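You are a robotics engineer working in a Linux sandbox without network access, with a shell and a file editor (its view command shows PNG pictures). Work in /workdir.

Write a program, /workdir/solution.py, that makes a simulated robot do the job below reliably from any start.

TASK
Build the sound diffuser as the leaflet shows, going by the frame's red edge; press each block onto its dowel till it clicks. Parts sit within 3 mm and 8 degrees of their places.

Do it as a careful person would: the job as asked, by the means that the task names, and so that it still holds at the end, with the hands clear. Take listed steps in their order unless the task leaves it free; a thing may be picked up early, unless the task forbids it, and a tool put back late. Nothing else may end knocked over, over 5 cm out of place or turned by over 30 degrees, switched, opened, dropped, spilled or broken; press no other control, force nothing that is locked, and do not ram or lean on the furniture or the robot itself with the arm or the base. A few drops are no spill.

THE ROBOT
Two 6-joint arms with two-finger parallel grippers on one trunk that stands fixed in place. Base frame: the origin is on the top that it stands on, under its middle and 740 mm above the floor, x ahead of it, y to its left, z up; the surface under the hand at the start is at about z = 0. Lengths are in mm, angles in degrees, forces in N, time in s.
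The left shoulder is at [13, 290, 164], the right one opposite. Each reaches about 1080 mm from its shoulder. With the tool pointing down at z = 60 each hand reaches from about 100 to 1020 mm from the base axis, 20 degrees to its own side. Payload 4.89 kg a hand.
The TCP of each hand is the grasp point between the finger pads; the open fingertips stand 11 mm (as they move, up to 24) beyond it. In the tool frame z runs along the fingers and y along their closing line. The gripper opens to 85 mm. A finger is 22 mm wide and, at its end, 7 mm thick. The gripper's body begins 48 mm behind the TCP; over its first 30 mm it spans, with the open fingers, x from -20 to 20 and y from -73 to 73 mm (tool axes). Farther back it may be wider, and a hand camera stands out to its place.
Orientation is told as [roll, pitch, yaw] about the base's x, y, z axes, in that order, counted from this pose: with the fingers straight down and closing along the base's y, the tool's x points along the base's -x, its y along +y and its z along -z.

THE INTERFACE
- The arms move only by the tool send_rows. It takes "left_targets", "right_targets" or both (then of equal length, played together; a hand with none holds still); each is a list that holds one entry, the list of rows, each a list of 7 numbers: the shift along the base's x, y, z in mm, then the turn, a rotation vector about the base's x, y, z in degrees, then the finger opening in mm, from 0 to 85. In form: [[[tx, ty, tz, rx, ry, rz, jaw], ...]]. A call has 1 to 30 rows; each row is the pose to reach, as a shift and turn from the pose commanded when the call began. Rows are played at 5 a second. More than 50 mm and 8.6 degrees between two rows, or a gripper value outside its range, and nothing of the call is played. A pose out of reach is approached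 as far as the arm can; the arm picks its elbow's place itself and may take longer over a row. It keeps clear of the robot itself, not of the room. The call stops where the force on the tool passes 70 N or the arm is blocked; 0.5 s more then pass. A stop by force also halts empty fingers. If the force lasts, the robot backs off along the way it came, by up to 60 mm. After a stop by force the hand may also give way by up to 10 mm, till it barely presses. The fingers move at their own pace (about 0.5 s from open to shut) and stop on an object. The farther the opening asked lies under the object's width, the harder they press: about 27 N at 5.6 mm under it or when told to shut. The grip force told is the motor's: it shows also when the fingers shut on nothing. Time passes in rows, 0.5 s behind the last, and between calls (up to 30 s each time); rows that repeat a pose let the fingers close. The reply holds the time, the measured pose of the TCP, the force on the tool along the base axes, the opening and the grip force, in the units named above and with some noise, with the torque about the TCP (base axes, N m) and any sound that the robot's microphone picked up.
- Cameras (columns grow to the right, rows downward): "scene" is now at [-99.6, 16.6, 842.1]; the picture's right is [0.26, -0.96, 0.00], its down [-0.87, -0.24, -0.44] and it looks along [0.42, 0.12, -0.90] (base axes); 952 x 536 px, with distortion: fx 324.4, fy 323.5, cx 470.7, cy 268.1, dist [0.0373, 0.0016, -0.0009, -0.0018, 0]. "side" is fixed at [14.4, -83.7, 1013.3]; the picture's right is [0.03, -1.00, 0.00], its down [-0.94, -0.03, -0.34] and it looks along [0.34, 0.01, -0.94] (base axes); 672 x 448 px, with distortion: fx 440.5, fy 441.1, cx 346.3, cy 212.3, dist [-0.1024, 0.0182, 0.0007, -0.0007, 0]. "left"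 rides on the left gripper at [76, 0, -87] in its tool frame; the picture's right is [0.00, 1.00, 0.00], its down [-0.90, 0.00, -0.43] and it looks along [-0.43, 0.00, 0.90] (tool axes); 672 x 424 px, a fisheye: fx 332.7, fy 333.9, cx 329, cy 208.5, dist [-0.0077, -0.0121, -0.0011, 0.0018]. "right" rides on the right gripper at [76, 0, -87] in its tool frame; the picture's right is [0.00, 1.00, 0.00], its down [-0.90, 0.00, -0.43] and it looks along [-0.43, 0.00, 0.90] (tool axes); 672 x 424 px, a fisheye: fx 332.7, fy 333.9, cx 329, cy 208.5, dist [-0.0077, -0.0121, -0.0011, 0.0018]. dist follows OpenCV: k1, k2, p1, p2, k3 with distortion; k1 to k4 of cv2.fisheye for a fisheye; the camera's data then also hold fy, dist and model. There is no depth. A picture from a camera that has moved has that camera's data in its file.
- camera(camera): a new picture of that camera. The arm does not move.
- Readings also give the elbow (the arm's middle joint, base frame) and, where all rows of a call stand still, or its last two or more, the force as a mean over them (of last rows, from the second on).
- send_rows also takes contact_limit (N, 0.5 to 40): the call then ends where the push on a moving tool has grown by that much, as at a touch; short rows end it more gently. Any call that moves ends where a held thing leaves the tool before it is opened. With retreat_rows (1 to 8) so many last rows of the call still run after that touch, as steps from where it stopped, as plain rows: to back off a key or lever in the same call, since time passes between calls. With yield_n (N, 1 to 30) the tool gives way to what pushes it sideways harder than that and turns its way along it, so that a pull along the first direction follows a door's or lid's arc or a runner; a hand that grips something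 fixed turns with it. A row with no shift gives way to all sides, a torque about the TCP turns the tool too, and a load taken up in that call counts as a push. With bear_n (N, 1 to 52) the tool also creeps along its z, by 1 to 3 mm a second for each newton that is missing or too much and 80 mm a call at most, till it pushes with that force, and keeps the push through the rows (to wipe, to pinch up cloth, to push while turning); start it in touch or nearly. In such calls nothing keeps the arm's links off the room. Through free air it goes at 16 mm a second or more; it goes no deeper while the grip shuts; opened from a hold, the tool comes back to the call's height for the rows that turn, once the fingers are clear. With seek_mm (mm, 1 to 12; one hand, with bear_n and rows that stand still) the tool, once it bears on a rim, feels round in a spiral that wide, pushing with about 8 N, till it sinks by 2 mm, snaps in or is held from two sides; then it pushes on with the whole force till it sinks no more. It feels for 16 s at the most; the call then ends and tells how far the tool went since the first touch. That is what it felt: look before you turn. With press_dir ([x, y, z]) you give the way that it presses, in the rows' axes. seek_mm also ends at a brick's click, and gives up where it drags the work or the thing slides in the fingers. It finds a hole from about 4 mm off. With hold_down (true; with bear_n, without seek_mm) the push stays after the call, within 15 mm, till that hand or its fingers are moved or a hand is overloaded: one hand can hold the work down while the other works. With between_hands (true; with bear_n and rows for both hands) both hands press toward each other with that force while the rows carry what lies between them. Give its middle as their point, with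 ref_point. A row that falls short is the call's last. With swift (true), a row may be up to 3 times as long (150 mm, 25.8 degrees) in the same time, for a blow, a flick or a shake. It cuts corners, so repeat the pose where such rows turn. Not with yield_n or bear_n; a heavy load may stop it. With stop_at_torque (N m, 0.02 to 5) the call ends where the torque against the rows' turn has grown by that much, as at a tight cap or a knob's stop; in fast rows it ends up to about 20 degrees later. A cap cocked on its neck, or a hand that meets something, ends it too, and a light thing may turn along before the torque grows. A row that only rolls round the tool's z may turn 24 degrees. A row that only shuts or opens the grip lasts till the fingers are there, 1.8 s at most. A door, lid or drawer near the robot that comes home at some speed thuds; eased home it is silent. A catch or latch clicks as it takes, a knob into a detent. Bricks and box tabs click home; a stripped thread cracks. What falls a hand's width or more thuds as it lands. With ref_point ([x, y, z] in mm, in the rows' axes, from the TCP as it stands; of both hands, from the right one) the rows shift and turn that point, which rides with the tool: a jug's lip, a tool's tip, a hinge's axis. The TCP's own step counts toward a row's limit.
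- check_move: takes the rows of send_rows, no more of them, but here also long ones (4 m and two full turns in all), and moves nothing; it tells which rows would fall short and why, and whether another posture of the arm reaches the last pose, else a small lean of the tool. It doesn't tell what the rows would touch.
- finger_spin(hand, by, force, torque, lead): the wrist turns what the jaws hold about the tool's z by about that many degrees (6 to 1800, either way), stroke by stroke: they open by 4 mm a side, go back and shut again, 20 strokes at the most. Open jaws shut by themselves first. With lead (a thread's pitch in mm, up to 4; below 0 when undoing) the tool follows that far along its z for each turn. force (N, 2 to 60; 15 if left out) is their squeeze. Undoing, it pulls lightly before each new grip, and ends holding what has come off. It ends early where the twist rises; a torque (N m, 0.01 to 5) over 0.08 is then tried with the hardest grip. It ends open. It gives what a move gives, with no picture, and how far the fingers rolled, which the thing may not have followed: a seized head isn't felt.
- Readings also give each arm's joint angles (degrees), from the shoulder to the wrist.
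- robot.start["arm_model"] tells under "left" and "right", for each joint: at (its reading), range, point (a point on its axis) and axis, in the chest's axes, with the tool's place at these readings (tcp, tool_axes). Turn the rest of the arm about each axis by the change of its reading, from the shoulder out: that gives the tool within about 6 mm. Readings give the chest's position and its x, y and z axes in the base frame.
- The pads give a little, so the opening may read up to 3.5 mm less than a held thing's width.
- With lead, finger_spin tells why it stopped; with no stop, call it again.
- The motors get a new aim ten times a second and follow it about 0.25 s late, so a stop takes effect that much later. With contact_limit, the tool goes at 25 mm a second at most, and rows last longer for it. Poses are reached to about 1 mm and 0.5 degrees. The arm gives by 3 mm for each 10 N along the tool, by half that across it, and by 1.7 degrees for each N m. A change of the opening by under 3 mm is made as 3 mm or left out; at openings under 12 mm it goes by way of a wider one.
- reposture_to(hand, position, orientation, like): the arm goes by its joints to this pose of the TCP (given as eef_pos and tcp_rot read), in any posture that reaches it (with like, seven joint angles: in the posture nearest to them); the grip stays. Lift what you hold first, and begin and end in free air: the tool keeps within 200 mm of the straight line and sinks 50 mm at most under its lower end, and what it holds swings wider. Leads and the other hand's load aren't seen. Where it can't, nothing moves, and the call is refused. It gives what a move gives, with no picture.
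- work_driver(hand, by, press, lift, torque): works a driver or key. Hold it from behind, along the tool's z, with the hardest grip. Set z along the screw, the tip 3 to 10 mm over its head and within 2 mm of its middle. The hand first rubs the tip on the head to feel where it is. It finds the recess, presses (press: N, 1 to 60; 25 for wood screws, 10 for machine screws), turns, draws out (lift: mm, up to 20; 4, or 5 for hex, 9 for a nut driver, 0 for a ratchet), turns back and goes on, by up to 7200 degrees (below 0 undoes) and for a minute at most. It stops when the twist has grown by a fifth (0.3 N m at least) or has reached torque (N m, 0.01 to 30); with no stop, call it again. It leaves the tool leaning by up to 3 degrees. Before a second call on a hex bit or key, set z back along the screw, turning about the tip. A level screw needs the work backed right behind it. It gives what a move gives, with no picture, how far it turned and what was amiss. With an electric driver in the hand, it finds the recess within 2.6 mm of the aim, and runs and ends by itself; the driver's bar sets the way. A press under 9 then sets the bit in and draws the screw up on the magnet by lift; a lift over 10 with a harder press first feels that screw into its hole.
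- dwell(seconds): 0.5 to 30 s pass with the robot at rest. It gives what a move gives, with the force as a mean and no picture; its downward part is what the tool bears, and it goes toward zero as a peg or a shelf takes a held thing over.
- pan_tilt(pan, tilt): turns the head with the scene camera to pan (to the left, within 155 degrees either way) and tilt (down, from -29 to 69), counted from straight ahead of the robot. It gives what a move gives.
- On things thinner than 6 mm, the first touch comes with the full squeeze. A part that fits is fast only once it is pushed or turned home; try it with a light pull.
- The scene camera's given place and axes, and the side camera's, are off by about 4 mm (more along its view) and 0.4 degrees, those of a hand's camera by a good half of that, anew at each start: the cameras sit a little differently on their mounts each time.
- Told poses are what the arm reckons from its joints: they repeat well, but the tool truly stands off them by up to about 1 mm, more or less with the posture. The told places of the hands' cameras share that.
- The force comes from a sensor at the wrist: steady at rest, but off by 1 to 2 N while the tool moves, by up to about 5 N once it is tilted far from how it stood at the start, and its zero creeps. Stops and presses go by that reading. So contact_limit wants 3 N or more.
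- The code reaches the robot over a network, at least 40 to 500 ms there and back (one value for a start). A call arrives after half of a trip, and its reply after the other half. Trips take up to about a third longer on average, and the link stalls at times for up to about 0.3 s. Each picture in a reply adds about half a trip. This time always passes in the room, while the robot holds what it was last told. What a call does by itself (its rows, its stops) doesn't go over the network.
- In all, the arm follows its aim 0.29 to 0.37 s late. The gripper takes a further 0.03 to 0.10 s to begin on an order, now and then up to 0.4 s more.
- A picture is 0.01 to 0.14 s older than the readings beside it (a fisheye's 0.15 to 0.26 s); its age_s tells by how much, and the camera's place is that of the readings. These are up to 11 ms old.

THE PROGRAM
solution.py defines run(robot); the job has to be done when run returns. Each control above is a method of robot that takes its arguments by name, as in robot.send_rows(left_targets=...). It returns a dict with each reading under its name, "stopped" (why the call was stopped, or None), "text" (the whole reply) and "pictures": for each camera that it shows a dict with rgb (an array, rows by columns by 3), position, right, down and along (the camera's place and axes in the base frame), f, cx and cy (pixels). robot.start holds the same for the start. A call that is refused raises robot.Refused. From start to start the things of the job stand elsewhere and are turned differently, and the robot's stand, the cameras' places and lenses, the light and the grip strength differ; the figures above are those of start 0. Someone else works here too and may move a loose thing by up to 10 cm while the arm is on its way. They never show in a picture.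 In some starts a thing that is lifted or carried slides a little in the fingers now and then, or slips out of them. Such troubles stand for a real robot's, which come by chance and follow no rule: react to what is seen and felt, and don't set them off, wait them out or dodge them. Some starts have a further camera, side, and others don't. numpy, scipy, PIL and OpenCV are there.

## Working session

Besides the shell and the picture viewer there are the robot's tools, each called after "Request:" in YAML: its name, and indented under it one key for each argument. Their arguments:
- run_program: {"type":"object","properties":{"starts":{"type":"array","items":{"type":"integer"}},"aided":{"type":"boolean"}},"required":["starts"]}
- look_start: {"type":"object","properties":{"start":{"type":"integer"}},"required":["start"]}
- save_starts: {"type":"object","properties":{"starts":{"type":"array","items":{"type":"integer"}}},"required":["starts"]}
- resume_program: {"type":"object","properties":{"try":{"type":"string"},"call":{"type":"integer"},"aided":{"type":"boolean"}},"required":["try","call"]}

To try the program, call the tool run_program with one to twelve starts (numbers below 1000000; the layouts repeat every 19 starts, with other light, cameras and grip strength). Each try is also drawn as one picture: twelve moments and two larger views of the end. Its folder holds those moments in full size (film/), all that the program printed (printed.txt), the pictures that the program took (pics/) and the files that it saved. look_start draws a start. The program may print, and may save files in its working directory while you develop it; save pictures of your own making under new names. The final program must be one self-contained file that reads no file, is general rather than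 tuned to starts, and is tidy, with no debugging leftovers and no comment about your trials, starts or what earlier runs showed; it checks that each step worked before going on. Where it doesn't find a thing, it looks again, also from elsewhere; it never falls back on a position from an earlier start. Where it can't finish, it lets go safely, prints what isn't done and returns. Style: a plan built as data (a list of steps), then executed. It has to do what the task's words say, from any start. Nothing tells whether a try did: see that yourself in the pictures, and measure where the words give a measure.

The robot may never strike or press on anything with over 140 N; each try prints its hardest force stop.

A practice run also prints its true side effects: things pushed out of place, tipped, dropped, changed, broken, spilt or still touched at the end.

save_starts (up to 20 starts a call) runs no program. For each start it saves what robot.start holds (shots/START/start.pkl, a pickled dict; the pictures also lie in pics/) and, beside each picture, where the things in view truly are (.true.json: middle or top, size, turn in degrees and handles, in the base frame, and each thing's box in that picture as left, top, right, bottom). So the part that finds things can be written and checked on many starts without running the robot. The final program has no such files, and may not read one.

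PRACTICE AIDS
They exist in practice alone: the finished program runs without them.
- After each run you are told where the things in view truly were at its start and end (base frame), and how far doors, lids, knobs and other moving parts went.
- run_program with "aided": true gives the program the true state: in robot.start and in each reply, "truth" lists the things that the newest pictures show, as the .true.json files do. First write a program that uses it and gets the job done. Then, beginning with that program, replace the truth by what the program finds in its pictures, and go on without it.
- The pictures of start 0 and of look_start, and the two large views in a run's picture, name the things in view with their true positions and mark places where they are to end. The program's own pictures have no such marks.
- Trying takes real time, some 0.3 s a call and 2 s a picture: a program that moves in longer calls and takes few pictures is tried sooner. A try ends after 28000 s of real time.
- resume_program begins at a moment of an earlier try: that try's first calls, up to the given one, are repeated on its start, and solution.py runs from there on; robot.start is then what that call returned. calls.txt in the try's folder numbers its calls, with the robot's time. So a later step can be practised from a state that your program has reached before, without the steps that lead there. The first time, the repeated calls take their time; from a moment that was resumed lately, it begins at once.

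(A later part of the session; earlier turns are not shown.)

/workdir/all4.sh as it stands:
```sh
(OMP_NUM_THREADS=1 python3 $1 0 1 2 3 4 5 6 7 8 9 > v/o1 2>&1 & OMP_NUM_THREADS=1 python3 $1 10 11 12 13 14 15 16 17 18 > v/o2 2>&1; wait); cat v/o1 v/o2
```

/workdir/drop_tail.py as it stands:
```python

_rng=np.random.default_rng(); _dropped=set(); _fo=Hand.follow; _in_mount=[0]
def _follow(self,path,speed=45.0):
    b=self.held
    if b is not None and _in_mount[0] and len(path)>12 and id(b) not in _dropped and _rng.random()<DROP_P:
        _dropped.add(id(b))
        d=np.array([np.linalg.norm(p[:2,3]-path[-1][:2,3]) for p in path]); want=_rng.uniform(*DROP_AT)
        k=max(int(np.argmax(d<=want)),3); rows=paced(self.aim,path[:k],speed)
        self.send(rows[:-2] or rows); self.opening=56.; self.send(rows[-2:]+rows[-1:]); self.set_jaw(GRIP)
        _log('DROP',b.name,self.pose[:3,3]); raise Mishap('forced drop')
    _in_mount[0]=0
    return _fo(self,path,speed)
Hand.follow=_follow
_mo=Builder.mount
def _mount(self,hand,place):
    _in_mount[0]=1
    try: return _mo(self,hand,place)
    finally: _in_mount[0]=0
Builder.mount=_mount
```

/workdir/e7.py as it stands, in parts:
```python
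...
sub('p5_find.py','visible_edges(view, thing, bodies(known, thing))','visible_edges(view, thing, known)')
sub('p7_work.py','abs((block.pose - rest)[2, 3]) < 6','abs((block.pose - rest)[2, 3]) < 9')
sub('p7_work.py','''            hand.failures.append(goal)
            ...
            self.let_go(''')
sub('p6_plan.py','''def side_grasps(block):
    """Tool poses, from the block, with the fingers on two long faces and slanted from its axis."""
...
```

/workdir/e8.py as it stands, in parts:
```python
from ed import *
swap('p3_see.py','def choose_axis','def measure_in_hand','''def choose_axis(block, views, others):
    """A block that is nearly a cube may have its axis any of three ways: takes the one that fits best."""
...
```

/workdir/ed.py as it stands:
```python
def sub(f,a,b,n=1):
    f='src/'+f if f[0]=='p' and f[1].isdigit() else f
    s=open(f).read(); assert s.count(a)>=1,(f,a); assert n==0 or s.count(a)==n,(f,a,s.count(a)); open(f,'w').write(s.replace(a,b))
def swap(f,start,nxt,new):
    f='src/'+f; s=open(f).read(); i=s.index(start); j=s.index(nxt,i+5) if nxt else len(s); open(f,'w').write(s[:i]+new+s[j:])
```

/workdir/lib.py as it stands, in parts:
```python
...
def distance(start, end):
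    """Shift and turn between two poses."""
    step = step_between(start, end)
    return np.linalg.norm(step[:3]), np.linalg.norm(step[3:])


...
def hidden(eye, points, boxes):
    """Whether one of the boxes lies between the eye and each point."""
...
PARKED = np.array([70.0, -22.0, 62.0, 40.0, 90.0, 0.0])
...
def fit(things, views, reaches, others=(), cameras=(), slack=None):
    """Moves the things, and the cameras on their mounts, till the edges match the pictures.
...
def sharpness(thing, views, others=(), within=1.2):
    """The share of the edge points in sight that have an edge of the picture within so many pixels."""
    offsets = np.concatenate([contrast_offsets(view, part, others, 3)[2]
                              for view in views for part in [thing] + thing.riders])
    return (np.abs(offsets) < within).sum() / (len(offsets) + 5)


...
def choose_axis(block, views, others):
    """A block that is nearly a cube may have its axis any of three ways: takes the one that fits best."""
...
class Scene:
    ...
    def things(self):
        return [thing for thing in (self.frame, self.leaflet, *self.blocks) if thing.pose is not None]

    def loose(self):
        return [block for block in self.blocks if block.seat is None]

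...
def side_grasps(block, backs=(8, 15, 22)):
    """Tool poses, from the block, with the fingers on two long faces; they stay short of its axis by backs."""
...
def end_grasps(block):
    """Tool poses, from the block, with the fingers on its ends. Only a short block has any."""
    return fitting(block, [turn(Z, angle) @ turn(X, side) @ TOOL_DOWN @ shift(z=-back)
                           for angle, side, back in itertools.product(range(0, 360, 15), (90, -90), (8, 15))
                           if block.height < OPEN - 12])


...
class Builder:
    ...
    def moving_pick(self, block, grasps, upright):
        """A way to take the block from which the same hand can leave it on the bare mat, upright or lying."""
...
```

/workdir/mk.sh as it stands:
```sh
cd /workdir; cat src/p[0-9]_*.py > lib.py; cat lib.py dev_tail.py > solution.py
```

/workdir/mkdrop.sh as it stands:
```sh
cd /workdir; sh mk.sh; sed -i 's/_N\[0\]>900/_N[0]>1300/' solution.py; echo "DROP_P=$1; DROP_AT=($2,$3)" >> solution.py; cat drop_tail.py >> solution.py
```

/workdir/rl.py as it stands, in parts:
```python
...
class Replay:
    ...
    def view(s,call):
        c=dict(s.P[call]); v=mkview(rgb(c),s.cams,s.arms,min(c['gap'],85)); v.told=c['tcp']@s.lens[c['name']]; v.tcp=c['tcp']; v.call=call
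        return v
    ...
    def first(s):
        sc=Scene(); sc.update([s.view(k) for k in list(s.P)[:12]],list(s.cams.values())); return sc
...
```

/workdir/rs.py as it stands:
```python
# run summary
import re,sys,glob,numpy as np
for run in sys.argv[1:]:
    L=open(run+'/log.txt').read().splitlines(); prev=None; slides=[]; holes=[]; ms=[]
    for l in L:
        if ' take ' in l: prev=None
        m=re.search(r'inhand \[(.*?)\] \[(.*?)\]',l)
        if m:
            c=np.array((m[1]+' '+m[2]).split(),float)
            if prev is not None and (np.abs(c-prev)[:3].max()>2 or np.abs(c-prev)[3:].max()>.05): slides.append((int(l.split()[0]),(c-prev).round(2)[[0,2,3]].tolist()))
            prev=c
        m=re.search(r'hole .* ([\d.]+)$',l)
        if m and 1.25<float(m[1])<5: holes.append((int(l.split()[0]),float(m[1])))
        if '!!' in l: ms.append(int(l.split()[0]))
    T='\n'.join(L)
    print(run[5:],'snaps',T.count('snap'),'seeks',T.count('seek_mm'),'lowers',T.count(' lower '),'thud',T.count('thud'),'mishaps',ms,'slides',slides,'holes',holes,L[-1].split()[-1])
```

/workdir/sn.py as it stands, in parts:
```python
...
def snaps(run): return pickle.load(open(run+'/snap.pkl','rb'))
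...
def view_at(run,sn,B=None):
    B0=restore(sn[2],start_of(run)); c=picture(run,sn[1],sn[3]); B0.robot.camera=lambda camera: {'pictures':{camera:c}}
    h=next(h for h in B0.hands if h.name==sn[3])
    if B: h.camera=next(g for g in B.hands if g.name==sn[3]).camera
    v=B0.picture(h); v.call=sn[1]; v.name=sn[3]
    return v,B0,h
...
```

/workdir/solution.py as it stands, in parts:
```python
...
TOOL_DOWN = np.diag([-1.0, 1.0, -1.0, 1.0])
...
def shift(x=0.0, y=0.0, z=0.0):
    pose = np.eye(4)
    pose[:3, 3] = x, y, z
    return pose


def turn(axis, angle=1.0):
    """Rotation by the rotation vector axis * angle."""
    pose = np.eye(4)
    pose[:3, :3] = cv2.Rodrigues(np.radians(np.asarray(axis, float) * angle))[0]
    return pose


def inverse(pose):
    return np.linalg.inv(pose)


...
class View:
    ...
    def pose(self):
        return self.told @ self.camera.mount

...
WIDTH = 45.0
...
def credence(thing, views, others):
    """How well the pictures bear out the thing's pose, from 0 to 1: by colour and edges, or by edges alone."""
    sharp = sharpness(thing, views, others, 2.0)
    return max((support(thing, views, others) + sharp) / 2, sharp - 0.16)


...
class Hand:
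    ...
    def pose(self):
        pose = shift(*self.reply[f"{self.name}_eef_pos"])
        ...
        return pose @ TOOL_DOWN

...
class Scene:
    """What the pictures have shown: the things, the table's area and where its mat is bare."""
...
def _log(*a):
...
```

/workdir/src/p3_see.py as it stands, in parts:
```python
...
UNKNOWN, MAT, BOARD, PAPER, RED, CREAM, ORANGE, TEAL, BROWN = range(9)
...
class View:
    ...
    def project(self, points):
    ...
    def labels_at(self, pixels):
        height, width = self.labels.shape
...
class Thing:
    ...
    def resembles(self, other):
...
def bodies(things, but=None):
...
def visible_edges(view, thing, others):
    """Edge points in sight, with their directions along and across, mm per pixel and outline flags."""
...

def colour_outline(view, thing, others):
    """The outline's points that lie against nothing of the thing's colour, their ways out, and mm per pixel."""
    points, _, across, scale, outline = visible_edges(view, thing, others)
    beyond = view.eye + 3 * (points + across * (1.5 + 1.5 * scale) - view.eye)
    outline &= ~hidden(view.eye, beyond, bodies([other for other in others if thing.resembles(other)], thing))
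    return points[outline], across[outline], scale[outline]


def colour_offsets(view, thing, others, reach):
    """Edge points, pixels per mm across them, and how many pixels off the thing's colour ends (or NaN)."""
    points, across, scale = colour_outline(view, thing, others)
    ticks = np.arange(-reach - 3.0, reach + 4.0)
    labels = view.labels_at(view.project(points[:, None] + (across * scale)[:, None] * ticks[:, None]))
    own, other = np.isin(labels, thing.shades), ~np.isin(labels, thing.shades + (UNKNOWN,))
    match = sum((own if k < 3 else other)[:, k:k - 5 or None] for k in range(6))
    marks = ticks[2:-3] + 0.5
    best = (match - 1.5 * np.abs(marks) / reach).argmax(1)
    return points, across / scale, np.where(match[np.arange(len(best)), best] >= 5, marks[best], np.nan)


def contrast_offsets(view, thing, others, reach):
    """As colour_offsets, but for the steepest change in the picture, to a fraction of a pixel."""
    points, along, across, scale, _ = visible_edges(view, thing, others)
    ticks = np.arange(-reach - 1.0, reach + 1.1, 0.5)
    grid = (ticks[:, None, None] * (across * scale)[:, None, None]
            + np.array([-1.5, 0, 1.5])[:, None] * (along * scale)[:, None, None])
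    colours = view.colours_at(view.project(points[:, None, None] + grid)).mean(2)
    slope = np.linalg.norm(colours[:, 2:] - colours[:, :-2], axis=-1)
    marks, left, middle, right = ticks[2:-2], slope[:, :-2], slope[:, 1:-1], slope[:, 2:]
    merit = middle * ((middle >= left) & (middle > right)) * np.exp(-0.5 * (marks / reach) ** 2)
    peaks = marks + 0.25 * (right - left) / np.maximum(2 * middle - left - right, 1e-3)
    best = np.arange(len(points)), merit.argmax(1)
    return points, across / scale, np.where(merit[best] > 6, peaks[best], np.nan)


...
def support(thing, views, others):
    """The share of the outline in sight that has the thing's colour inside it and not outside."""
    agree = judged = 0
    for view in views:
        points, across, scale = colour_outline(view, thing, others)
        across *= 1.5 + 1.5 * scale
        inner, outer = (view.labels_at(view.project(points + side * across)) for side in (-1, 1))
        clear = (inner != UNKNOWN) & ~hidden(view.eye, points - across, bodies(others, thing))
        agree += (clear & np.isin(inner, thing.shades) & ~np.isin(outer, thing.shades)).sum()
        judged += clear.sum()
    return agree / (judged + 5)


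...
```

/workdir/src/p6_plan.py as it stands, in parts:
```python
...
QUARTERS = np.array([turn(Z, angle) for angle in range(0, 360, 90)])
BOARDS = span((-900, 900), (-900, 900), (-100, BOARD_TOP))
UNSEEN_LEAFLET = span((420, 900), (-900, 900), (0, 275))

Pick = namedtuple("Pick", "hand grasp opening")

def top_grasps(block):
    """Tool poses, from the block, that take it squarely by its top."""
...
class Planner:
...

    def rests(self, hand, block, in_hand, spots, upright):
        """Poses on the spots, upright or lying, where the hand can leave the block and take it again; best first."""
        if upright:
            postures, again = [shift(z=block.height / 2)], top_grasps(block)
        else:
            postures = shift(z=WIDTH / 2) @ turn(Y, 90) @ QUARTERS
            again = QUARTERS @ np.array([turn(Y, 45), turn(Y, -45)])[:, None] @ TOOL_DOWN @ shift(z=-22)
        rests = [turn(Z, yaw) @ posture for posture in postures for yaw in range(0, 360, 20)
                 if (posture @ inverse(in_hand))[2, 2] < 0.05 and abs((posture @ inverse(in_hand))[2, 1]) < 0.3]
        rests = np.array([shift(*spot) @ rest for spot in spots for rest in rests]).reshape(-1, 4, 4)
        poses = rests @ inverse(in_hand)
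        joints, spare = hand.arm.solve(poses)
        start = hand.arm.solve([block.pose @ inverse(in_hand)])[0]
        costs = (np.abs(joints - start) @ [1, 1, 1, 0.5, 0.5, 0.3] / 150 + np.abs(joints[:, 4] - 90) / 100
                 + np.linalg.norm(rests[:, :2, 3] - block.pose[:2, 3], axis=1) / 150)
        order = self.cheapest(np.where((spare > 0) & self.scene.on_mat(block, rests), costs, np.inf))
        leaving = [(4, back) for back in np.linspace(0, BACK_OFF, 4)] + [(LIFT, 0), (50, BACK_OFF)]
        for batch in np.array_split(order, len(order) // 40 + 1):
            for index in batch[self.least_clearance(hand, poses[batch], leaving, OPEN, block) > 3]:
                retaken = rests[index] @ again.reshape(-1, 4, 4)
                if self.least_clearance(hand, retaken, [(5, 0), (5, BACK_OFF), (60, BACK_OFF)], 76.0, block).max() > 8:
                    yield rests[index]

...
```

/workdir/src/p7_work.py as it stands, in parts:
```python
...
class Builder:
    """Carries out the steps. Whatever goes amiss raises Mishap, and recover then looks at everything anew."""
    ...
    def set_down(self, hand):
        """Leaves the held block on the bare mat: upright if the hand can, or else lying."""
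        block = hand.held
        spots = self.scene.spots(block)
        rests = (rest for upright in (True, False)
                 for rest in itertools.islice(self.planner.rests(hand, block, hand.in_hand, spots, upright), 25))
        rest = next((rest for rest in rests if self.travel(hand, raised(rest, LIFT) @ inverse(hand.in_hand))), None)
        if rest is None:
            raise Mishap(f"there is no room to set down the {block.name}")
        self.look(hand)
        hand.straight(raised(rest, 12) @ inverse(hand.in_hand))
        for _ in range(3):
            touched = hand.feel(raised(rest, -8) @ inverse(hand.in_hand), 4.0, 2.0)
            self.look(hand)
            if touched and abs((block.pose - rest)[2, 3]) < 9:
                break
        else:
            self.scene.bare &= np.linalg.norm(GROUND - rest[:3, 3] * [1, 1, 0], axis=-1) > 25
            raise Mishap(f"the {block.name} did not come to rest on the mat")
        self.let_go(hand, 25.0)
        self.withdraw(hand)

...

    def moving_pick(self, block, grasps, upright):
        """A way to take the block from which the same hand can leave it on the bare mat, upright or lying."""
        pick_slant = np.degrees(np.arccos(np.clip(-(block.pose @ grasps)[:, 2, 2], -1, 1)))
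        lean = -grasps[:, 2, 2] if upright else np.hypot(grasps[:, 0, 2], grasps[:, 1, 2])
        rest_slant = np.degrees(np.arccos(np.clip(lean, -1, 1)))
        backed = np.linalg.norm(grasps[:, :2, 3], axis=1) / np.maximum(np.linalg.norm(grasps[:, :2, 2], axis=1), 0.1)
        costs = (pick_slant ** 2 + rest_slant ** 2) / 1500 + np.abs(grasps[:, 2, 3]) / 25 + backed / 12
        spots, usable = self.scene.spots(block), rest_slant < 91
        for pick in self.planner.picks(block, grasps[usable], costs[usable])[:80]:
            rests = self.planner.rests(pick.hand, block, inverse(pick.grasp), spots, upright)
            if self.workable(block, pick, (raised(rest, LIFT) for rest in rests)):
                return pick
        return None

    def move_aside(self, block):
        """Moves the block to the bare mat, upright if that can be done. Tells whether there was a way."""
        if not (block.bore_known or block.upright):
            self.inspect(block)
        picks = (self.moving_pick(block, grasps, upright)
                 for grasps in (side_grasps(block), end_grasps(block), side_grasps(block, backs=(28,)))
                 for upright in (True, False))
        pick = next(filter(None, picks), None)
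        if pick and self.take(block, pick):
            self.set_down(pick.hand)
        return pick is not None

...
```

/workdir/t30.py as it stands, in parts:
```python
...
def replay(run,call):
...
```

```bash
cd /workdir && cat > e9.py <<'E'
from ed import *
swap('p3_see.py','def colour_outline','def contrast_offsets','''def visible_outline(view, thing, others):
    """Outline points in sight, their ways out, mm per pixel, and whether no thing of like colour lies beyond."""
    points, _, across, scale, outline = visible_edges(view, thing, others)
    beyond = view.eye + 3 * (points + across * (1.5 + 1.5 * scale) - view.eye)
    alike = bodies([other for other in others if thing.resembles(other)], thing)
    return points[outline], across[outline], scale[outline], ~hidden(view.eye, beyond[outline], alike)


def colour_offsets(view, thing, others, reach):
    """Edge points, pixels per mm across them, and how many pixels off the thing's colour ends (or NaN)."""
    points, across, scale, distinct = visible_outline(view, thing, others)
    ticks = np.arange(-reach - 3.0, reach + 4.0)
    labels = view.labels_at(view.project(points[:, None] + (across * scale)[:, None] * ticks[:, None]))
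    own, other = np.isin(labels, thing.shades), ~np.isin(labels, thing.shades + (UNKNOWN,))
    match = sum((own if k < 3 else other)[:, k:k - 5 or None] for k in range(6))
    marks = ticks[2:-3] + 0.5
    best = (match - 1.5 * np.abs(marks) / reach).argmax(1)
    good = distinct & (distinct.sum() > len(points) / 2) & (match[np.arange(len(best)), best] >= 5)
    return points, across / scale, np.where(good, marks[best], np.nan)


''')
sub('p3_see.py','points, across, scale = colour_outline(view, thing, others)','points, across, scale, distinct = visible_outline(view, thing, others)')
sub('p3_see.py','clear = (inner != UNKNOWN) & ~hidden(','clear = distinct & (inner != UNKNOWN) & ~hidden(')
E
python3 e9.py; sh mk.sh
(OMP_NUM_THREADS=1 python3 t31.py 017_start0:61 019_start0:77 019_start0:116 019_start0:185  > v/o1 2>&1 & OMP_NUM_THREADS=1 python3 t31.py 019_start3:83 019_start2:240 019_start4:112 019_start2:43 > v/o2 2>&1; wait); cat v/o1 v/o2;  sh all4.sh t4.py
```

```text
017_start0:61 t 28 []
     [282.3  21.6  45.2] [0.07 0.73 0.68] [0.89 0.74 0.89 0.74]
     [282.3  21.4  45.8] [-0.03 -0.63  0.77] [0.76 0.56 0.77 0.57]
     [281.5  23.5  49.4] [ 0.99 -0.12  0.02] [0.47 0.26 0.48 0.31]
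019_start0:77 t 25 []
     [321.1   8.1  42.9] [-0.05 -0.43  0.9 ] [0.87 0.67 0.87 0.67]
     [321.2   8.1  42.7] [-0.1  -0.84 -0.54] [0.7  0.46 0.69 0.46]
     [323.7   8.6  40.3] [ 0.99 -0.12 -0.  ] [0.62 0.47 0.64 0.49]
019_start0:116 t 30 []
     [321.3   8.   42.8] [-0.05 -0.43  0.9 ] [0.87 0.7  0.86 0.69]
     [321.3   8.1  43.2] [-0.1  -0.84 -0.53] [0.68 0.46 0.7  0.49]
     [323.4   8.6  40.2] [ 0.99 -0.1  -0.02] [0.64 0.49 0.64 0.51]
019_start0:185 t 28 []
     [321.1   8.   42.6] [-0.05 -0.42  0.9 ] [0.89 0.7  0.89 0.7 ]
     [321.3   8.1  42.5] [-0.09 -0.84 -0.53] [0.69 0.48 0.69 0.48]
     [323.5   8.3  40.2] [ 0.99 -0.12  0.  ] [0.64 0.48 0.63 0.47]
019_start3:83 t 29 []
     [225.7  78.9  44.2] [ 0.29 -0.46  0.84] [0.86 0.69 0.86 0.69]
     [225.6  79.6  43.1] [-0.83 -0.56  0.1 ] [0.56 0.39 0.58 0.39]
     [225.7  79.   44.4] [ 0.41 -0.65 -0.64] [0.67 0.47 0.66 0.46]
019_start2:240 t 30 []
     [198.9  84.   45.2] [0.73 0.09 0.68] [0.86 0.65 0.86 0.65]
     [198.5  83.6  43.5] [ 0.13 -0.99 -0.1 ] [0.55 0.26 0.56 0.31]
     [197.4  83.6  45. ] [ 0.71  0.11 -0.69] [0.65 0.35 0.67 0.34]
019_start4:112 t 29 []
     [194.8  41.6  35.3] [0.   0.01 1.  ] [0.88 0.81 0.89 0.8 ]
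     [195.7  41.8  34.5] [ 0.36 -0.93 -0.09] [0.71 0.54 0.72 0.56]
     [193.1  40.4  33. ] [ 0.93  0.37 -0.04] [0.65 0.53 0.63 0.43]
019_start2:43 t 28 []
     [285.2 112.2  44.5] [0.91 0.31 0.28] [0.87 0.74 0.87 0.74]
     [285.2 112.3  46. ] [-0.19  0.08  0.98] [0.64 0.42 0.64 0.43]
     [285.8 111.8  41.4] [ 0.31 -0.94  0.11] [0.48 0.28 0.5  0.3 ]
0 fr 0.97 leaf 0.91 blocks 0.90 err 1.4 t 7 [] | 1 fr 0.95 leaf 0.90 blocks 0.92 err 1.5 t 7 [] | 2 fr 0.92 leaf 0.89 blocks 0.88 err 1.4 t 7 [] | 3 fr 0.95 leaf 0.89 blocks 0.90 err 2.0 t 7 [] | 4 fr 0.94 leaf 0.88 blocks 0.88 err 1.5 t 8 [] | 5 fr 0.89 leaf 0.83 blocks 0.86 err 2.2 t 7 [] | 6 fr 0.96 leaf 0.92 blocks 0.93 err 1.4 t 6 [] | 7 fr 0.91 leaf 0.87 blocks 0.89 err 2.0 t 7 [] | 8 fr 0.96 leaf 0.92 blocks 0.89 err 1.1 t 7 [] | 9 fr 0.95 leaf 0.87 blocks 0.88 err 2.2 t 6 [] | 10 fr 0.92 leaf 0.89 blocks 0.90 err 1.3 t 8 [] | 11 fr 0.92 leaf 0.79 blocks 0.89 err 2.9 t 6 [] | 12 fr 0.95 leaf 0.90 blocks 0.89 err 2.5 t 5 [] | 13 fr 0.91 leaf 0.90 blocks 0.78 err 2.3 t 6 [] | 14 fr 0.96 leaf 0.93 blocks 0.88 err 2.1 t 6 [] | 15 fr 0.96 leaf 0.92 blocks 0.90 err 1.3 t 5 [] | 16 fr 0.94 leaf 0.90 blocks 0.91 err 1.5 t 6 [] | 17 fr 0.93 leaf 0.89 blocks 0.89 err 1.8 t 7 [] | 18 fr 0.95 leaf 0.92 blocks 0.82 err 1.9 t 7 [] | 
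```

```bash
cd /workdir && cat > t32.py <<'E'
from t30 import *
for a in sys.argv[1:]:
    run,call=a.split(':'); run='runs/'+run; B,views,t=replay(run,int(call)); sc=B.scene
    for h in B.hands: h.aim=h.parking; h.standby=PARKED
    for b in [b for b in sc.loose() if b.colour=='cream' and b.pose is not None and distance(b.pose,sc.frame.pose)[0]<100]:
        p=b.pose; out=[]
        for s in snaps(run):
            if s[0]=='picture' and s[1]>int(call):
                h=s[2]['hands'][s[3]]
                if h['held'] is None and np.linalg.norm(h['aim'][:3,3]-p[:3,3])<150:
                    v=view_at(run,s,B)[0]; b.pose=p
                    fit([b],[v],(10,6,3,2,2),sc.things(),slack=[4]*6); sh=sharpness(b,[v],sc.things(),2.0); choose_axis(b,[v],sc.things())
                    out.append((s[1],round(sh,2),*np.round(distance(p,b.pose),1)))
        b.pose=p; t=time.time()
        r=[[bool(B.moving_pick(b,g,u)) for u in(True,False)] for g in (side_grasps(b),end_grasps(b),side_grasps(b,(28,)))]
        print(a,r,'t %.0f'%(time.time()-t),[tuple(map(float,o)) for o in out[:5]],flush=True)
E
(OMP_NUM_THREADS=1 python3 t32.py 017_start0:61 019_start0:77 019_start6:84 > v/o1 2>&1 & OMP_NUM_THREADS=1 python3 t32.py 019_start3:83 019_start2:240 019_start4:112 019_start2:43 > v/o2 2>&1; wait); cat v/o1 v/o2
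```

```text
017_start0:61 [[True, True], [False, False], [True, True]] t 5 []
019_start0:77 [[True, True], [False, False], [True, True]] t 5 [(183.0, 0.89, 2.7, 0.8), (185.0, 0.86, 2.3, 0.7), (215.0, 0.89, 2.3, 1.2), (245.0, 0.91, 2.0, 0.6), (276.0, 0.86, 1.6, 1.3)]
019_start6:84 [[False, True], [False, True], [True, True]] t 7 [(118.0, 0.77, 1.5, 1.4), (168.0, 0.88, 1.2, 179.2), (170.0, 0.88, 1.3, 2.1)]
019_start3:83 [[True, True], [False, False], [True, True]] t 4 [(166.0, 0.91, 3.2, 0.5), (168.0, 0.89, 2.2, 0.5)]
019_start2:240 [[True, True], [False, False], [True, True]] t 4 [(273.0, 0.94, 1.7, 0.9), (275.0, 0.86, 1.5, 2.1)]
019_start4:112 [[True, False], [False, False], [True, False]] t 15 [(324.0, 0.84, 1.8, 0.9), (355.0, 0.88, 2.6, 2.9), (387.0, 0.81, 3.7, 2.1)]
019_start2:43 [[True, True], [False, False], [True, True]] t 3 [(180.0, 0.77, 1.9, 0.9), (182.0, 0.73, 2.5, 0.8), (273.0, 0.26, 0.3, 177.1), (275.0, 0.1, 1.4, 179.1)]
```

```bash
cd /workdir && sh all4.sh dry.py
```

```text
0 True Cr Cr or^ Ol ol_ ol^ Ol Tl tl^ Tl Bl bl^ Bl 22
1 True Cr Cr ol^ Or or_ or^ Or Tr tr_ tr^ Tr bl^ Bl br^ Bl 16
2 True Cr cr^ Cr or^ Ol bl^ tr^ ol^ Ol Tl tr^ Tl Bl bl^ Bl 13
3 True Cl Cl or_ or^ Or ol^ Or Tr Tr bl^ Bl br^ Br 13
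4 True cr^ Cr Cr ol^ Ol bl^ tr^ or_ or^ Or Tr tl^ Tl Bl bl^ Bl 37
5 True Cr Cr or_ or^ Ol or^ Or Tr tr^ Tr Br br^ Bl 36
6 True Cr Cr ol^ Ol ol^ Ol Tl tl^ Tl bl_ bl^ Bl bl^ Bl 20
7 True Cr Cl or^ Or or^ Or Tr tr^ Tr br^ Br br^ Bl 19
8 True Cl cr^ Cr or_ or^ Or or^ Or Tr tr^ Tr br^ Br br^ Bl 28
9 True Cr cl^ Cl ol_ ol^ Ol ol_ ol^ Ol Tl tl^ Tl bl^ Bl br^ Br 16
10 True Cr Cr or_ or^ Or or_ or^ Or Tr tr^ Tr bl^ Bl bl^ Bl 46
11 True Cr Cl ol^ Ol ol^ Ol Tl tl^ Tr br^ Br br^ Br 13
12 True Cr Cr or^ Or or_ or^ Ol Tl tl^ Tl bl^ Bl bl^ Bl 23
13 True Cr Cr or^ Or or_ or^ Or Tr tr^ Tr bl^ Bl bl^ Bl 17
14 True Cr Cr or_ or^ Or or_ or^ Or Tr tr^ Tr br^ Br br^ Bl 28
15 True Cr Cr ol^ Ol ol^ Or Tr tr^ Tr br^ Br br^ Br 16
16 True cl^ Cl Cl ol^ Ol ol_ ol^ Ol Tl tl^ Tl br^ Br br^ Br 12
17 True Cr cr^ Cr or^ Or or^ Or Tr tr^ Tr Br br^ Br 9
18 True Cr Cl ol^ Ol ol_ ol^ Ol Tl tl^ Tl bl^ Bl bl^ Bl 15
```

```bash
cd /workdir && cat > e10.py <<'E'
from ed import *
sub('p6_plan.py','''Pick = namedtuple''','''# The postures in which a block can rest, best first, as the tilt of its axis.
UPRIGHT, LYING, INVERTED = POSTURES = (0, 90, 180)

Pick = namedtuple''')
sub('p6_plan.py','''0, 275))

# The postures''','''0, 275))
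# The postures''')
sub('p6_plan.py','''    def rests(self, hand, block, in_hand, spots, upright):
        """Poses on the spots, upright or lying, where the hand can leave the block and take it again; best first."""
        if upright:
            postures, again = [shift(z=block.height / 2)], top_grasps(block)
        else:
            postures = shift(z=WIDTH / 2) @ turn(Y, 90) @ QUARTERS
            again = QUARTERS @ np.array([turn(Y, 45), turn(Y, -45)])[:, None] @ TOOL_DOWN @ shift(z=-22)
        rests = [turn(Z, yaw) @ posture for posture in postures for yaw in range(0, 360, 20)
                 if (posture @ inverse(in_hand))[2, 2] < 0.05 and abs((posture @ inverse(in_hand))[2, 1]) < 0.3]
''','''    def rests(self, hand, block, in_hand, spots, posture):
        """Poses on the spots, in this posture, where the hand can leave the block and take it again; best first."""
        height, rolls = (WIDTH, QUARTERS) if posture == LYING else (block.height, QUARTERS[:1])
        slants = np.array([turn(Y, posture - 45), turn(Y, 45 - posture)])
        again = top_grasps(block) if posture == UPRIGHT else QUARTERS @ slants[:, None] @ TOOL_DOWN @ shift(z=-22)
        rests = [turn(Z, yaw) @ rest for rest in shift(z=height / 2) @ turn(Y, posture) @ rolls
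                 if (rest @ inverse(in_hand))[2, 2] < 0.05 and abs((rest @ inverse(in_hand))[2, 1]) < 0.3
                 for yaw in range(0, 360, 20)]
''')
sub('p7_work.py','''on the bare mat: upright if the hand can, or else lying."""''','''on the bare mat, in the best posture that the hand can give it."""''')
sub('p7_work.py','''for upright in (True, False)
                 for rest in itertools.islice(self.planner.rests(hand, block, hand.in_hand, spots, upright), 25))''','''for posture in POSTURES
                 for rest in itertools.islice(self.planner.rests(hand, block, hand.in_hand, spots, posture), 25))''')
sub('p7_work.py','''grasps, upright):
        """A way to take the block from which the same hand can leave it on the bare mat, upright or lying."""''','''grasps, posture):
        """A way to take the block from which the same hand can leave it on the bare mat in this posture."""''')
sub('p7_work.py','''        lean = -grasps[:, 2, 2] if upright else np.hypot(grasps[:, 0, 2], grasps[:, 1, 2])
        rest_slant = np.degrees(np.arccos(np.clip(lean, -1, 1)))
''','''        rest_slant = np.abs(np.degrees(np.arccos(np.clip(-grasps[:, 2, 2], -1, 1))) - posture)
''')
sub('p7_work.py','inverse(pick.grasp), spots, upright)','inverse(pick.grasp), spots, posture)')
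sub('p7_work.py','''self.moving_pick(block, grasps, upright)''','''self.moving_pick(block, grasps, posture)''')
sub('p7_work.py','''                 for upright in (True, False))''','''                 for posture in POSTURES)''')
E
python3 e10.py; sh mk.sh; cat > t33.py <<'E'
from t30 import *
B,views,t=replay('runs/019_start4',112); sc=B.scene
for h in B.hands: h.aim=h.parking; h.standby=PARKED
b=[b for b in sc.loose() if b.colour=='cream'][0]; b.pose=b.pose@turn(X,180); t=time.time()
print([[bool(B.moving_pick(b,g,u)) for u in POSTURES] for g in (side_grasps(b),end_grasps(b),side_grasps(b,(28,)))],time.time()-t)
E
python3 t33.py; sh mkdrop.sh 1 0 75 && cat > cream_tail.py <<'E'
_co=Builder.carry_out
Builder.carry_out=lambda B,st: st.colour=='cream' and _co(B,st)
_sf=Scene.seek_on_frame
def _sof(sc,b,views):
    _sf(sc,b,views); _log('seek_on_frame',b.name,None if b.pose is None else (b.pose[:3,3],b.pose[:3,2],credence(b,views,sc.things())))
Scene.seek_on_frame=_sof
_print=print
def print(t,*a,**k):
    if not str(t).startswith('Not done') or 'cream' in t: _print(t,*a,**k)
E
python3 mkres.py runs/019_start4 112; cat cream_tail.py | sed 's/_co\b/_co2/g' >> solution.py; python3 -c "import solution"
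```

```text
[[False, False, True], [False, False, False], [False, False, True]] 13.782322645187378
```

Request:
resume_program:
  try: "019_start4"
  call: 112
  aided: true

```text
start 4: the program ran to its end; ended at 495 s after 100 calls; force stops 0; side effects: none; picture: runs/020_start4/film.png
truly, at the start (base frame, mm): diffuser frame middle [193.0, 82.0, 18.0], turned -93.0 degrees; cream diffuser block middle [179.0, 296.0, 28.0], turned -106.0 degrees; cream diffuser block middle [352.0, -83.0, 28.0], turned -17.0 degrees; orange diffuser block middle [172.0, 367.0, 31.0], turned -136.0 degrees; orange diffuser block middle [206.0, -214.0, 29.0], turned -99.0 degrees; teal diffuser block middle [271.0, 284.0, 56.0], turned -94.0 degrees; teal diffuser block middle [241.0, -93.0, 31.0], turned -135.0 degrees; brown diffuser block middle [317.0, 349.0, 31.0], turned 125.0 degrees; brown diffuser block middle [369.0, -200.0, 31.0], turned -28.0 degrees; diffuser leaflet middle [530.0, 103.0, 133.0], turned -89.0 degrees
truly, at the end (base frame, mm): diffuser frame middle [194.0, 79.0, 18.0], turned -93.0 degrees; cream diffuser block middle [240.0, 77.0, 35.0], turned 177.0 degrees; cream diffuser block middle [150.0, 128.0, 35.0], turned -2.0 degrees; orange diffuser block middle [172.0, 367.0, 31.0], turned -136.0 degrees; orange diffuser block middle [206.0, -214.0, 29.0], turned -99.0 degrees; teal diffuser block middle [271.0, 284.0, 56.0], turned -94.0 degrees; teal diffuser block middle [241.0, -93.0, 31.0], turned -134.0 degrees; brown diffuser block middle [317.0, 349.0, 31.0], turned 119.0 degrees; brown diffuser block middle [369.0, -200.0, 31.0], turned -29.0 degrees
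```

```bash
cd /workdir && sh mkdrop.sh 0.6 0 170 && python3 -c "import solution"
```

```text
(no output)
```

Request:
run_program:
  starts: [7,8,9,10,11,13]
  aided: true

```text
start 7: the program ran to its end; ended at 1491 s after 586 calls; force stops 0; side effects: none; picture: runs/021_start7/film.png
truly, at the start (base frame, mm): diffuser frame middle [319.0, 40.0, 18.0], turned 66.0 degrees; cream diffuser block middle [313.0, 320.0, 28.0], turned 19.0 degrees; cream diffuser block middle [191.0, -163.0, 26.0], turned 179.0 degrees; orange diffuser block middle [226.0, 235.0, 31.0], turned -50.0 degrees; orange diffuser block middle [209.0, -243.0, 31.0], turned 87.0 degrees; teal diffuser block middle [323.0, 227.0, 56.0], turned -87.0 degrees; teal diffuser block middle [324.0, -209.0, 31.0], turned 149.0 degrees; brown diffuser block middle [389.0, 292.0, 31.0], turned 64.0 degrees; brown diffuser block middle [401.0, -221.0, 31.0], turned 62.0 degrees; diffuser leaflet middle [578.0, 53.0, 133.0], turned -91.0 degrees; second block board middle [323.0, -196.0, 4.0], turned -93.0 degrees; first block board middle [319.0, 270.0, 4.0], turned -91.0 degrees
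truly, at the end (base frame, mm): diffuser frame middle [319.0, 40.0, 18.0], turned 65.0 degrees; cream diffuser block middle [277.0, 59.0, 35.0], turned 65.0 degrees; cream diffuser block middle [342.0, -22.0, 35.0], turned 65.0 degrees; orange diffuser block middle [380.0, 62.0, 49.0], turned -115.0 degrees; orange diffuser block middle [300.0, -2.0, 49.0], turned -115.0 degrees; teal diffuser block middle [296.0, 101.0, 63.0], turned -25.0 degrees; teal diffuser block middle [361.0, 20.0, 63.0], turned 155.0 degrees; brown diffuser block middle [319.0, 40.0, 77.0], turned 65.0 degrees; brown diffuser block middle [258.0, 17.0, 77.0], turned -25.0 degrees
The cream block for (1, 0): forced drop.
The orange block for (0, 1): forced drop.
The teal block for (1, -1): forced drop.
The teal block for (-1, 0): the left hand fell short of its goal.
The brown block for (1, 1): forced drop.
The brown block for (0, 0): forced drop.

start 8: the program ran to its end; ended at 1654 s after 738 calls; force stops 0; side effects: none; picture: runs/021_start8/film.png
truly, at the start (base frame, mm): diffuser frame middle [319.0, 54.0, 18.0], turned -86.0 degrees; cream diffuser block middle [209.0, 312.0, 28.0], turned 24.0 degrees; cream diffuser block middle [188.0, -252.0, 26.0], turned 115.0 degrees; orange diffuser block middle [381.0, 231.0, 31.0], turned 177.0 degrees; orange diffuser block middle [405.0, -118.0, 31.0], turned -11.0 degrees; teal diffuser block middle [315.0, 219.0, 56.0], turned -79.0 degrees; teal diffuser block middle [316.0, -178.0, 31.0], turned 106.0 degrees; brown diffuser block middle [445.0, 319.0, 29.0], turned 7.0 degrees; brown diffuser block middle [403.0, -231.0, 31.0], turned -67.0 degrees; diffuser leaflet middle [561.0, 17.0, 133.0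], turned -89.0 degrees; second block board middle [319.0, -184.0, 4.0], turned -87.0 degrees
truly, at the end (base frame, mm): diffuser frame middle [321.0, 56.0, 18.0], turned -86.0 degrees; cream diffuser block middle [272.0, 99.0, 35.0], turned 94.0 degrees; cream diffuser block middle [367.0, 59.0, 35.0], turned -86.0 degrees; orange diffuser block middle [318.0, 102.0, 49.0], turned -86.0 degrees; orange diffuser block middle [278.0, 7.0, 49.0], turned -86.0 degrees; teal diffuser block middle [370.0, 12.0, 63.0], turned 4.0 degrees; teal diffuser block middle [275.0, 53.0, 63.0], turned -176.0 degrees; brown diffuser block middle [364.0, 105.0, 77.0], turned 4.0 degrees; brown diffuser block middle [321.0, 56.0, 77.0], turned -86.0 degrees
The cream block for (-1, 1): forced drop.
The orange block for (0, 1): forced drop.
The orange block for (0, 1): forced drop.
The teal block for (1, -1): forced drop.
The brown block for (1, 1): forced drop.
The brown block for (1, 1): forced drop.

start 9: the program ran to its end; ended at 1283 s after 561 calls; force stops 0; side effects: none; picture: runs/021_start9/film.png
truly, at the start (base frame, mm): diffuser frame middle [269.0, 91.0, 18.0], turned 7.0 degrees; cream diffuser block middle [165.0, 273.0, 28.0], turned -101.0 degrees; cream diffuser block middle [138.0, -197.0, 25.0], turned 170.0 degrees; orange diffuser block middle [233.0, 338.0, 31.0], turned 33.0 degrees; orange diffuser block middle [355.0, -89.0, 31.0], turned -105.0 degrees; teal diffuser block middle [258.0, 268.0, 56.0], turned -89.0 degrees; teal diffuser block middle [289.0, -102.0, 31.0], turned 51.0 degrees; brown diffuser block middle [359.0, 367.0, 31.0], turned 40.0 degrees; brown diffuser block middle [353.0, -200.0, 31.0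], turned -82.0 degrees; diffuser leaflet middle [538.0, 82.0, 133.0], turned -90.0 degrees; first block board middle [255.0, 311.0, 4.0], turned -93.0 degrees
truly, at the end (base frame, mm): diffuser frame middle [270.0, 90.0, 18.0], turned 7.0 degrees; cream diffuser block middle [264.0, 136.0, 35.0], turned 7.0 degrees; cream diffuser block middle [229.0, 39.0, 35.0], turned -83.0 degrees; orange diffuser block middle [224.0, 84.0, 49.0], turned 7.0 degrees; orange diffuser block middle [321.0, 50.0, 49.0], turned -173.0 degrees; teal diffuser block middle [310.0, 141.0, 63.0], turned -83.0 degrees; teal diffuser block middle [275.0, 44.0, 63.0], turned 97.0 degrees; brown diffuser block middle [218.0, 130.0, 77.0], turned -173.0 degrees; brown diffuser block middle [270.0, 90.0, 77.0], turned 97.0 degrees
The cream block for (-1, 1): forced drop.
The cream block for (-1, 1): the cream block has moved.
The orange block for (0, 1): forced drop.
The brown block for (1, 1): forced drop.

start 10: the program ran to its end; ended at 1467 s after 654 calls; force stops 0; side effects: none; picture: runs/021_start10/film.png
truly, at the start (base frame, mm): diffuser frame middle [320.0, 40.0, 18.0], turned -90.0 degrees; cream diffuser block middle [194.0, 296.0, 28.0], turned -148.0 degrees; cream diffuser block middle [255.0, -89.0, 27.0], turned -118.0 degrees; orange diffuser block middle [280.0, 315.0, 31.0], turned -50.0 degrees; orange diffuser block middle [211.0, -245.0, 31.0], turned -150.0 degrees; teal diffuser block middle [304.0, 217.0, 56.0], turned -99.0 degrees; teal diffuser block middle [353.0, -106.0, 31.0], turned 68.0 degrees; brown diffuser block middle [388.0, 311.0, 31.0], turned 33.0 degrees; brown diffuser block middle [384.0, -200.0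, 31.0], turned 43.0 degrees; diffuser leaflet middle [570.0, 25.0, 133.0], turned -90.0 degrees; second block board middle [330.0, -175.0, 4.0], turned -90.0 degrees; first block board middle [309.0, 260.0, 4.0], turned -103.0 degrees
truly, at the end (base frame, mm): diffuser frame middle [319.0, 40.0, 18.0], turned -90.0 degrees; cream diffuser block middle [273.0, 87.0, 35.0], turned 89.0 degrees; cream diffuser block middle [365.0, 40.0, 35.0], turned -1.0 degrees; orange diffuser block middle [319.0, 87.0, 49.0], turned 89.0 degrees; orange diffuser block middle [272.0, -5.0, 49.0], turned -1.0 degrees; teal diffuser block middle [365.0, -6.0, 63.0], turned -91.0 degrees; teal diffuser block middle [273.0, 41.0, 63.0], turned 179.0 degrees; brown diffuser block middle [365.0, 86.0, 77.0], turned -90.0 degrees; brown diffuser block middle [319.0, 40.0, 77.0], turned 180.0 degrees
The cream block for (1, 0): forced drop.
The cream block for (-1, 1): forced drop.
The orange block for (0, 1): forced drop.
The orange block for (0, 1): the left hand was stopped in row 6 (left hand): the held thing left the tool; the commanded pose is now the measured one.
The orange block for (0, 1): forced drop.
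The teal block for (1, -1): forced drop.
The brown block for (0, 0): forced drop.

start 11: the program ran to its end; ended at 1266 s after 585 calls; force stops 0; side effects: none; picture: runs/021_start11/film.png
truly, at the start (base frame, mm): diffuser frame middle [365.0, 37.0, 18.0], turned -92.0 degrees; cream diffuser block middle [303.0, 303.0, 28.0], turned 8.0 degrees; cream diffuser block middle [194.0, -87.0, 25.0], turned -164.0 degrees; orange diffuser block middle [205.0, 200.0, 31.0], turned 1.0 degrees; orange diffuser block middle [420.0, -145.0, 31.0], turned 60.0 degrees; teal diffuser block middle [294.0, 227.0, 56.0], turned -80.0 degrees; teal diffuser block middle [333.0, -196.0, 31.0], turned 64.0 degrees; brown diffuser block middle [365.0, 208.0, 31.0], turned -100.0 degrees; brown diffuser block middle [427.0, -219.0, 31.0], turned 69.0 degrees; diffuser leaflet middle [570.0, 40.0, 133.0], turned -90.0 degrees; first block board middle [285.0, 269.0, 4.0], turned -84.0 degrees
truly, at the end (base frame, mm): diffuser frame middle [365.0, 37.0, 18.0], turned -92.0 degrees; cream diffuser block middle [411.0, 35.0, 35.0], turned 88.0 degrees; cream diffuser block middle [321.0, 85.0, 35.0], turned 88.0 degrees; orange diffuser block middle [367.0, 83.0, 49.0], turned 88.0 degrees; orange diffuser block middle [317.0, -7.0, 49.0], turned -92.0 degrees; teal diffuser block middle [319.0, 39.0, 63.0], turned -92.0 degrees; teal diffuser block middle [409.0, -11.0, 63.0], turned 178.0 degrees; brown diffuser block middle [413.0, 81.0, 77.0], turned 88.0 degrees; brown diffuser block middle [365.0, 37.0, 77.0], turned 88.0 degrees
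The orange block for (-1, -1): forced drop.
The teal block for (1, -1): forced drop.
The brown block for (0, 0): the right hand was stopped in row 6 (right hand): the held thing left the tool; the commanded pose is now the measured one.
The brown block for (0, 0): the left hand was stopped in row 5 (left hand): the held thing left the tool; the commanded pose is now the measured one.
The brown block for (0, 0): row 1 steps farther than a row can; nothing moved.

start 13: the program ran to its end; ended at 2313 s after 969 calls; force stops 0; side effects: none; picture: runs/021_start13/film.png
truly, at the start (base frame, mm): diffuser frame middle [257.0, 38.0, 18.0], turned -96.0 degrees; cream diffuser block middle [144.0, 226.0, 28.0], turned -98.0 degrees; cream diffuser block middle [143.0, -127.0, 26.0], turned 114.0 degrees; orange diffuser block middle [163.0, 301.0, 31.0], turned -5.0 degrees; orange diffuser block middle [376.0, -113.0, 31.0], turned 164.0 degrees; teal diffuser block middle [260.0, 214.0, 56.0], turned -88.0 degrees; teal diffuser block middle [307.0, -162.0, 31.0], turned 59.0 degrees; brown diffuser block middle [334.0, 259.0, 31.0], turned -105.0 degrees; brown diffuser block middle [398.0, -232.0, 31.0], turned -10.0 degrees; diffuser leaflet middle [524.0, 154.0, 133.0], turned -89.0 degrees
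truly, at the end (base frame, mm): diffuser frame middle [256.0, 39.0, 18.0], turned -96.0 degrees; cream diffuser block middle [302.0, 34.0, 35.0], turned -6.0 degrees; cream diffuser block middle [214.0, 90.0, 35.0], turned -6.0 degrees; orange diffuser block middle [205.0, -2.0, 49.0], turned -6.0 degrees; orange diffuser block middle [260.0, 85.0, 49.0], turned -6.0 degrees; teal diffuser block middle [297.0, -12.0, 63.0], turned -6.0 degrees; teal diffuser block middle [210.0, 44.0, 63.0], turned 84.0 degrees; brown diffuser block middle [306.0, 80.0, 77.0], turned -6.0 degrees; brown diffuser block middle [256.0, 39.0, 77.0], turned 84.0 degrees
The cream block for (-1, 1): the right hand was stopped in row 5 (right hand): the held thing left the tool; the commanded pose is now the measured one.
The cream block for (-1, 1): the left hand was stopped in row 5 (left hand): the held thing left the tool; the commanded pose is now the measured one.
The cream block for (-1, 1): the left hand was stopped in row 13 (left hand): the held thing left the tool; the commanded pose is now the measured one.
The cream block for (-1, 1): the cream block has moved.
The cream block for (-1, 1): forced drop.
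The orange block for (0, 1): forced drop.
The orange block for (0, 1): forced drop.
The orange block for (-1, -1): the left hand was stopped in row 6 (left hand): the held thing left the tool; the commanded pose is now the measured one.
The teal block for (1, -1): forced drop.
The teal block for (1, -1): the teal block has moved.
The teal block for (-1, 0): the left hand was stopped in row 6 (left hand): the held thing left the tool; the commanded pose is now the measured one.
The teal block for (-1, 0): forced drop.
The brown block for (0, 0): forced drop.
```

```bash
cd /workdir; grep -c DROP runs/021_*/log.txt; python3 rs.py runs/021_* | cut -c1-260; grep -B9 -A2 "fell short" runs/021_start7/log.txt | cut -c1-190; echo; tail -n 400 runs/021_start11/log.txt | grep -A60 "held thing" | tail -75 | grep -v "     [fl]" | cut -c1-170 | grep -B12 -A4 recover | tail -40; grep -n -i refus runs/021_start11/calls.txt
```

```text
runs/021_start10/log.txt:6
runs/021_start11/log.txt:2
runs/021_start13/log.txt:6
runs/021_start7/log.txt:5
runs/021_start8/log.txt:6
runs/021_start9/log.txt:3
021_start10 snaps 8 seeks 3 lowers 8 thud 3 mishaps [42, 96, 169, 223, 296, 430, 593] slides [(266, [0.05, 2.58, 0.0]), (351, [0.04, 7.36, 0.01]), (498, [-1.03, 3.62, 0.01])] holes [(219, 1.27)] 155
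021_start11 snaps 8 seeks 1 lowers 8 thud 2 mishaps [167, 241, 431, 466] slides [(222, [-0.14, 5.63, 0.01]), (297, [-0.23, 2.23, 0.01]), (382, [2.18, -0.21, 0.0])] holes [] 112
021_start13 snaps 8 seeks 1 lowers 8 thud 3 mishaps [58, 113, 152, 186, 262, 337, 436, 508, 587, 622, 709, 751, 890] slides [(322, [-5.11, 3.29, 0.01]), (367, [-0.04, 6.26, 0.0]), (696, [0.62, 8.38, -0.01]), (875, [-1.32, 2.41, 0.0]), (948, [-0.27, 10.46, 0.01
021_start7 snaps 8 seeks 4 lowers 8 thud 2 mishaps [42, 177, 270, 329, 419, 518] slides [(475, [-0.39, 6.46, 0.0]), (550, [0.43, 6.26, 0.02]), (566, [0.0, 2.21, 0.01])] holes [(262, 1.31), (301, 1.39)] 115
021_start8 snaps 8 seeks 3 lowers 8 thud 5 mishaps [75, 194, 283, 404, 543, 632] slides [] holes [(576, 4.61), (664, 4.86)] 156
021_start9 snaps 8 seeks 1 lowers 8 thud 1 mishaps [71, 141, 247, 439] slides [] holes [(238, 1.34)] 103
324 t828      inhand [-0.45  0.56 14.68] [ 0.86 -0.   -0.5 ] [0.5  0.   0.86]
324 t828 set_down left
325 t835    rows l 23  [504.6, -292.8, 117.9] [22.0, 54.2, -175.1] F [-3.5, 3.0, -1.0] gap 44.8  
326 t837    rows l 5  [518.1, -295.3, 90.4] [0.7, 59.9, 160.5] F [-3.6, 3.6, -0.2] gap 44.8  
326 t837 look left
327 t837      inhand sharp 0.86
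327 t837      inhand [-0.85  0.67 15.12] [ 0.87  0.   -0.5 ] [0.5  0.   0.87]
328 t840    rows l 4  [518.2, -295.3, 68.5] [0.7, 59.9, 160.5] F [-4.1, 3.3, -0.3] gap 44.8  
329 t843    rows l 11 {'contact_limit': 4.0} [519.6, -297.3, 60.3] [1.7, 60.6, 161.4] F [-3.4, 4.0, -0.1] gap 44.8  
329 t843 !! set_down the left hand fell short of its goal
329 t843 recover
330 t846    rows l 9  [518.3, -295.2, 207.8] [0.7, 59.9, 160.5] F [-3.7, 3.1, -1.3] gap 44.8  

496 t1076 look right
497 t1076      refit brown block [-0.66 -0.15 -0.54 -0.17  0.3   0.23] sharp 0.93
497 t1076      hole brown block 1 0.64
498 t1078    rows r 4  [565.9, -263.3, 196.7] [-0.2, 0.1, -1.0] F [-0.4, 0.2, -0.2] gap 76.4  
499 t1082    rows r 15 {'contact_limit': 6.0} [566.5, -262.9, 125.7] [-0.2, 0.1, -1.0] F [-0.5, 0.1, 0.1] gap 76.4  
500 t1083    rows r 2  [566.4, -263.0, 125.9] [-0.2, 0.2, -1.0] F [-0.8, -0.4, 0.5] gap 44.8  
501 t1085    rows r 6  [566.2, -263.0, 161.2] [-0.2, 0.1, -1.0] F [-0.6, 0.2, -1.5] gap 44.8  
501 t1085 look right
502 t1085      inhand sharp 0.93
502 t1085      inhand [ 0.5   0.52 64.24] [ 0. -0. -1.] [-0.01  1.   -0.  ]
502 t1085 mount right (0, 0)
503 t1088    rows r 19  [541.6, -188.2, 361.6] [-0.3, 0.1, -20.7] F [-0.5, 0.1, -0.3] gap 30.4 the held thing left the tool ['heard: thud']
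504 t1088 recover
505 t1090    rows r 2  [541.6, -188.1, 361.5] [-0.2, 0.2, -20.7] F [-0.2, 0.2, -0.3] gap 58.4  
505 t1090 survey
506 t1094    rows r 17  [299.6, -185.1, 299.5] [0.0, 0.0, -90.1] F [-0.3, 0.3, -0.1] gap 85.2  
508 t1098    rows r 16  [280.1, -184.8, 330.2] [0.0, -0.1, 0.0] F [-0.4, -0.1, -0.7] gap 85.2  
```

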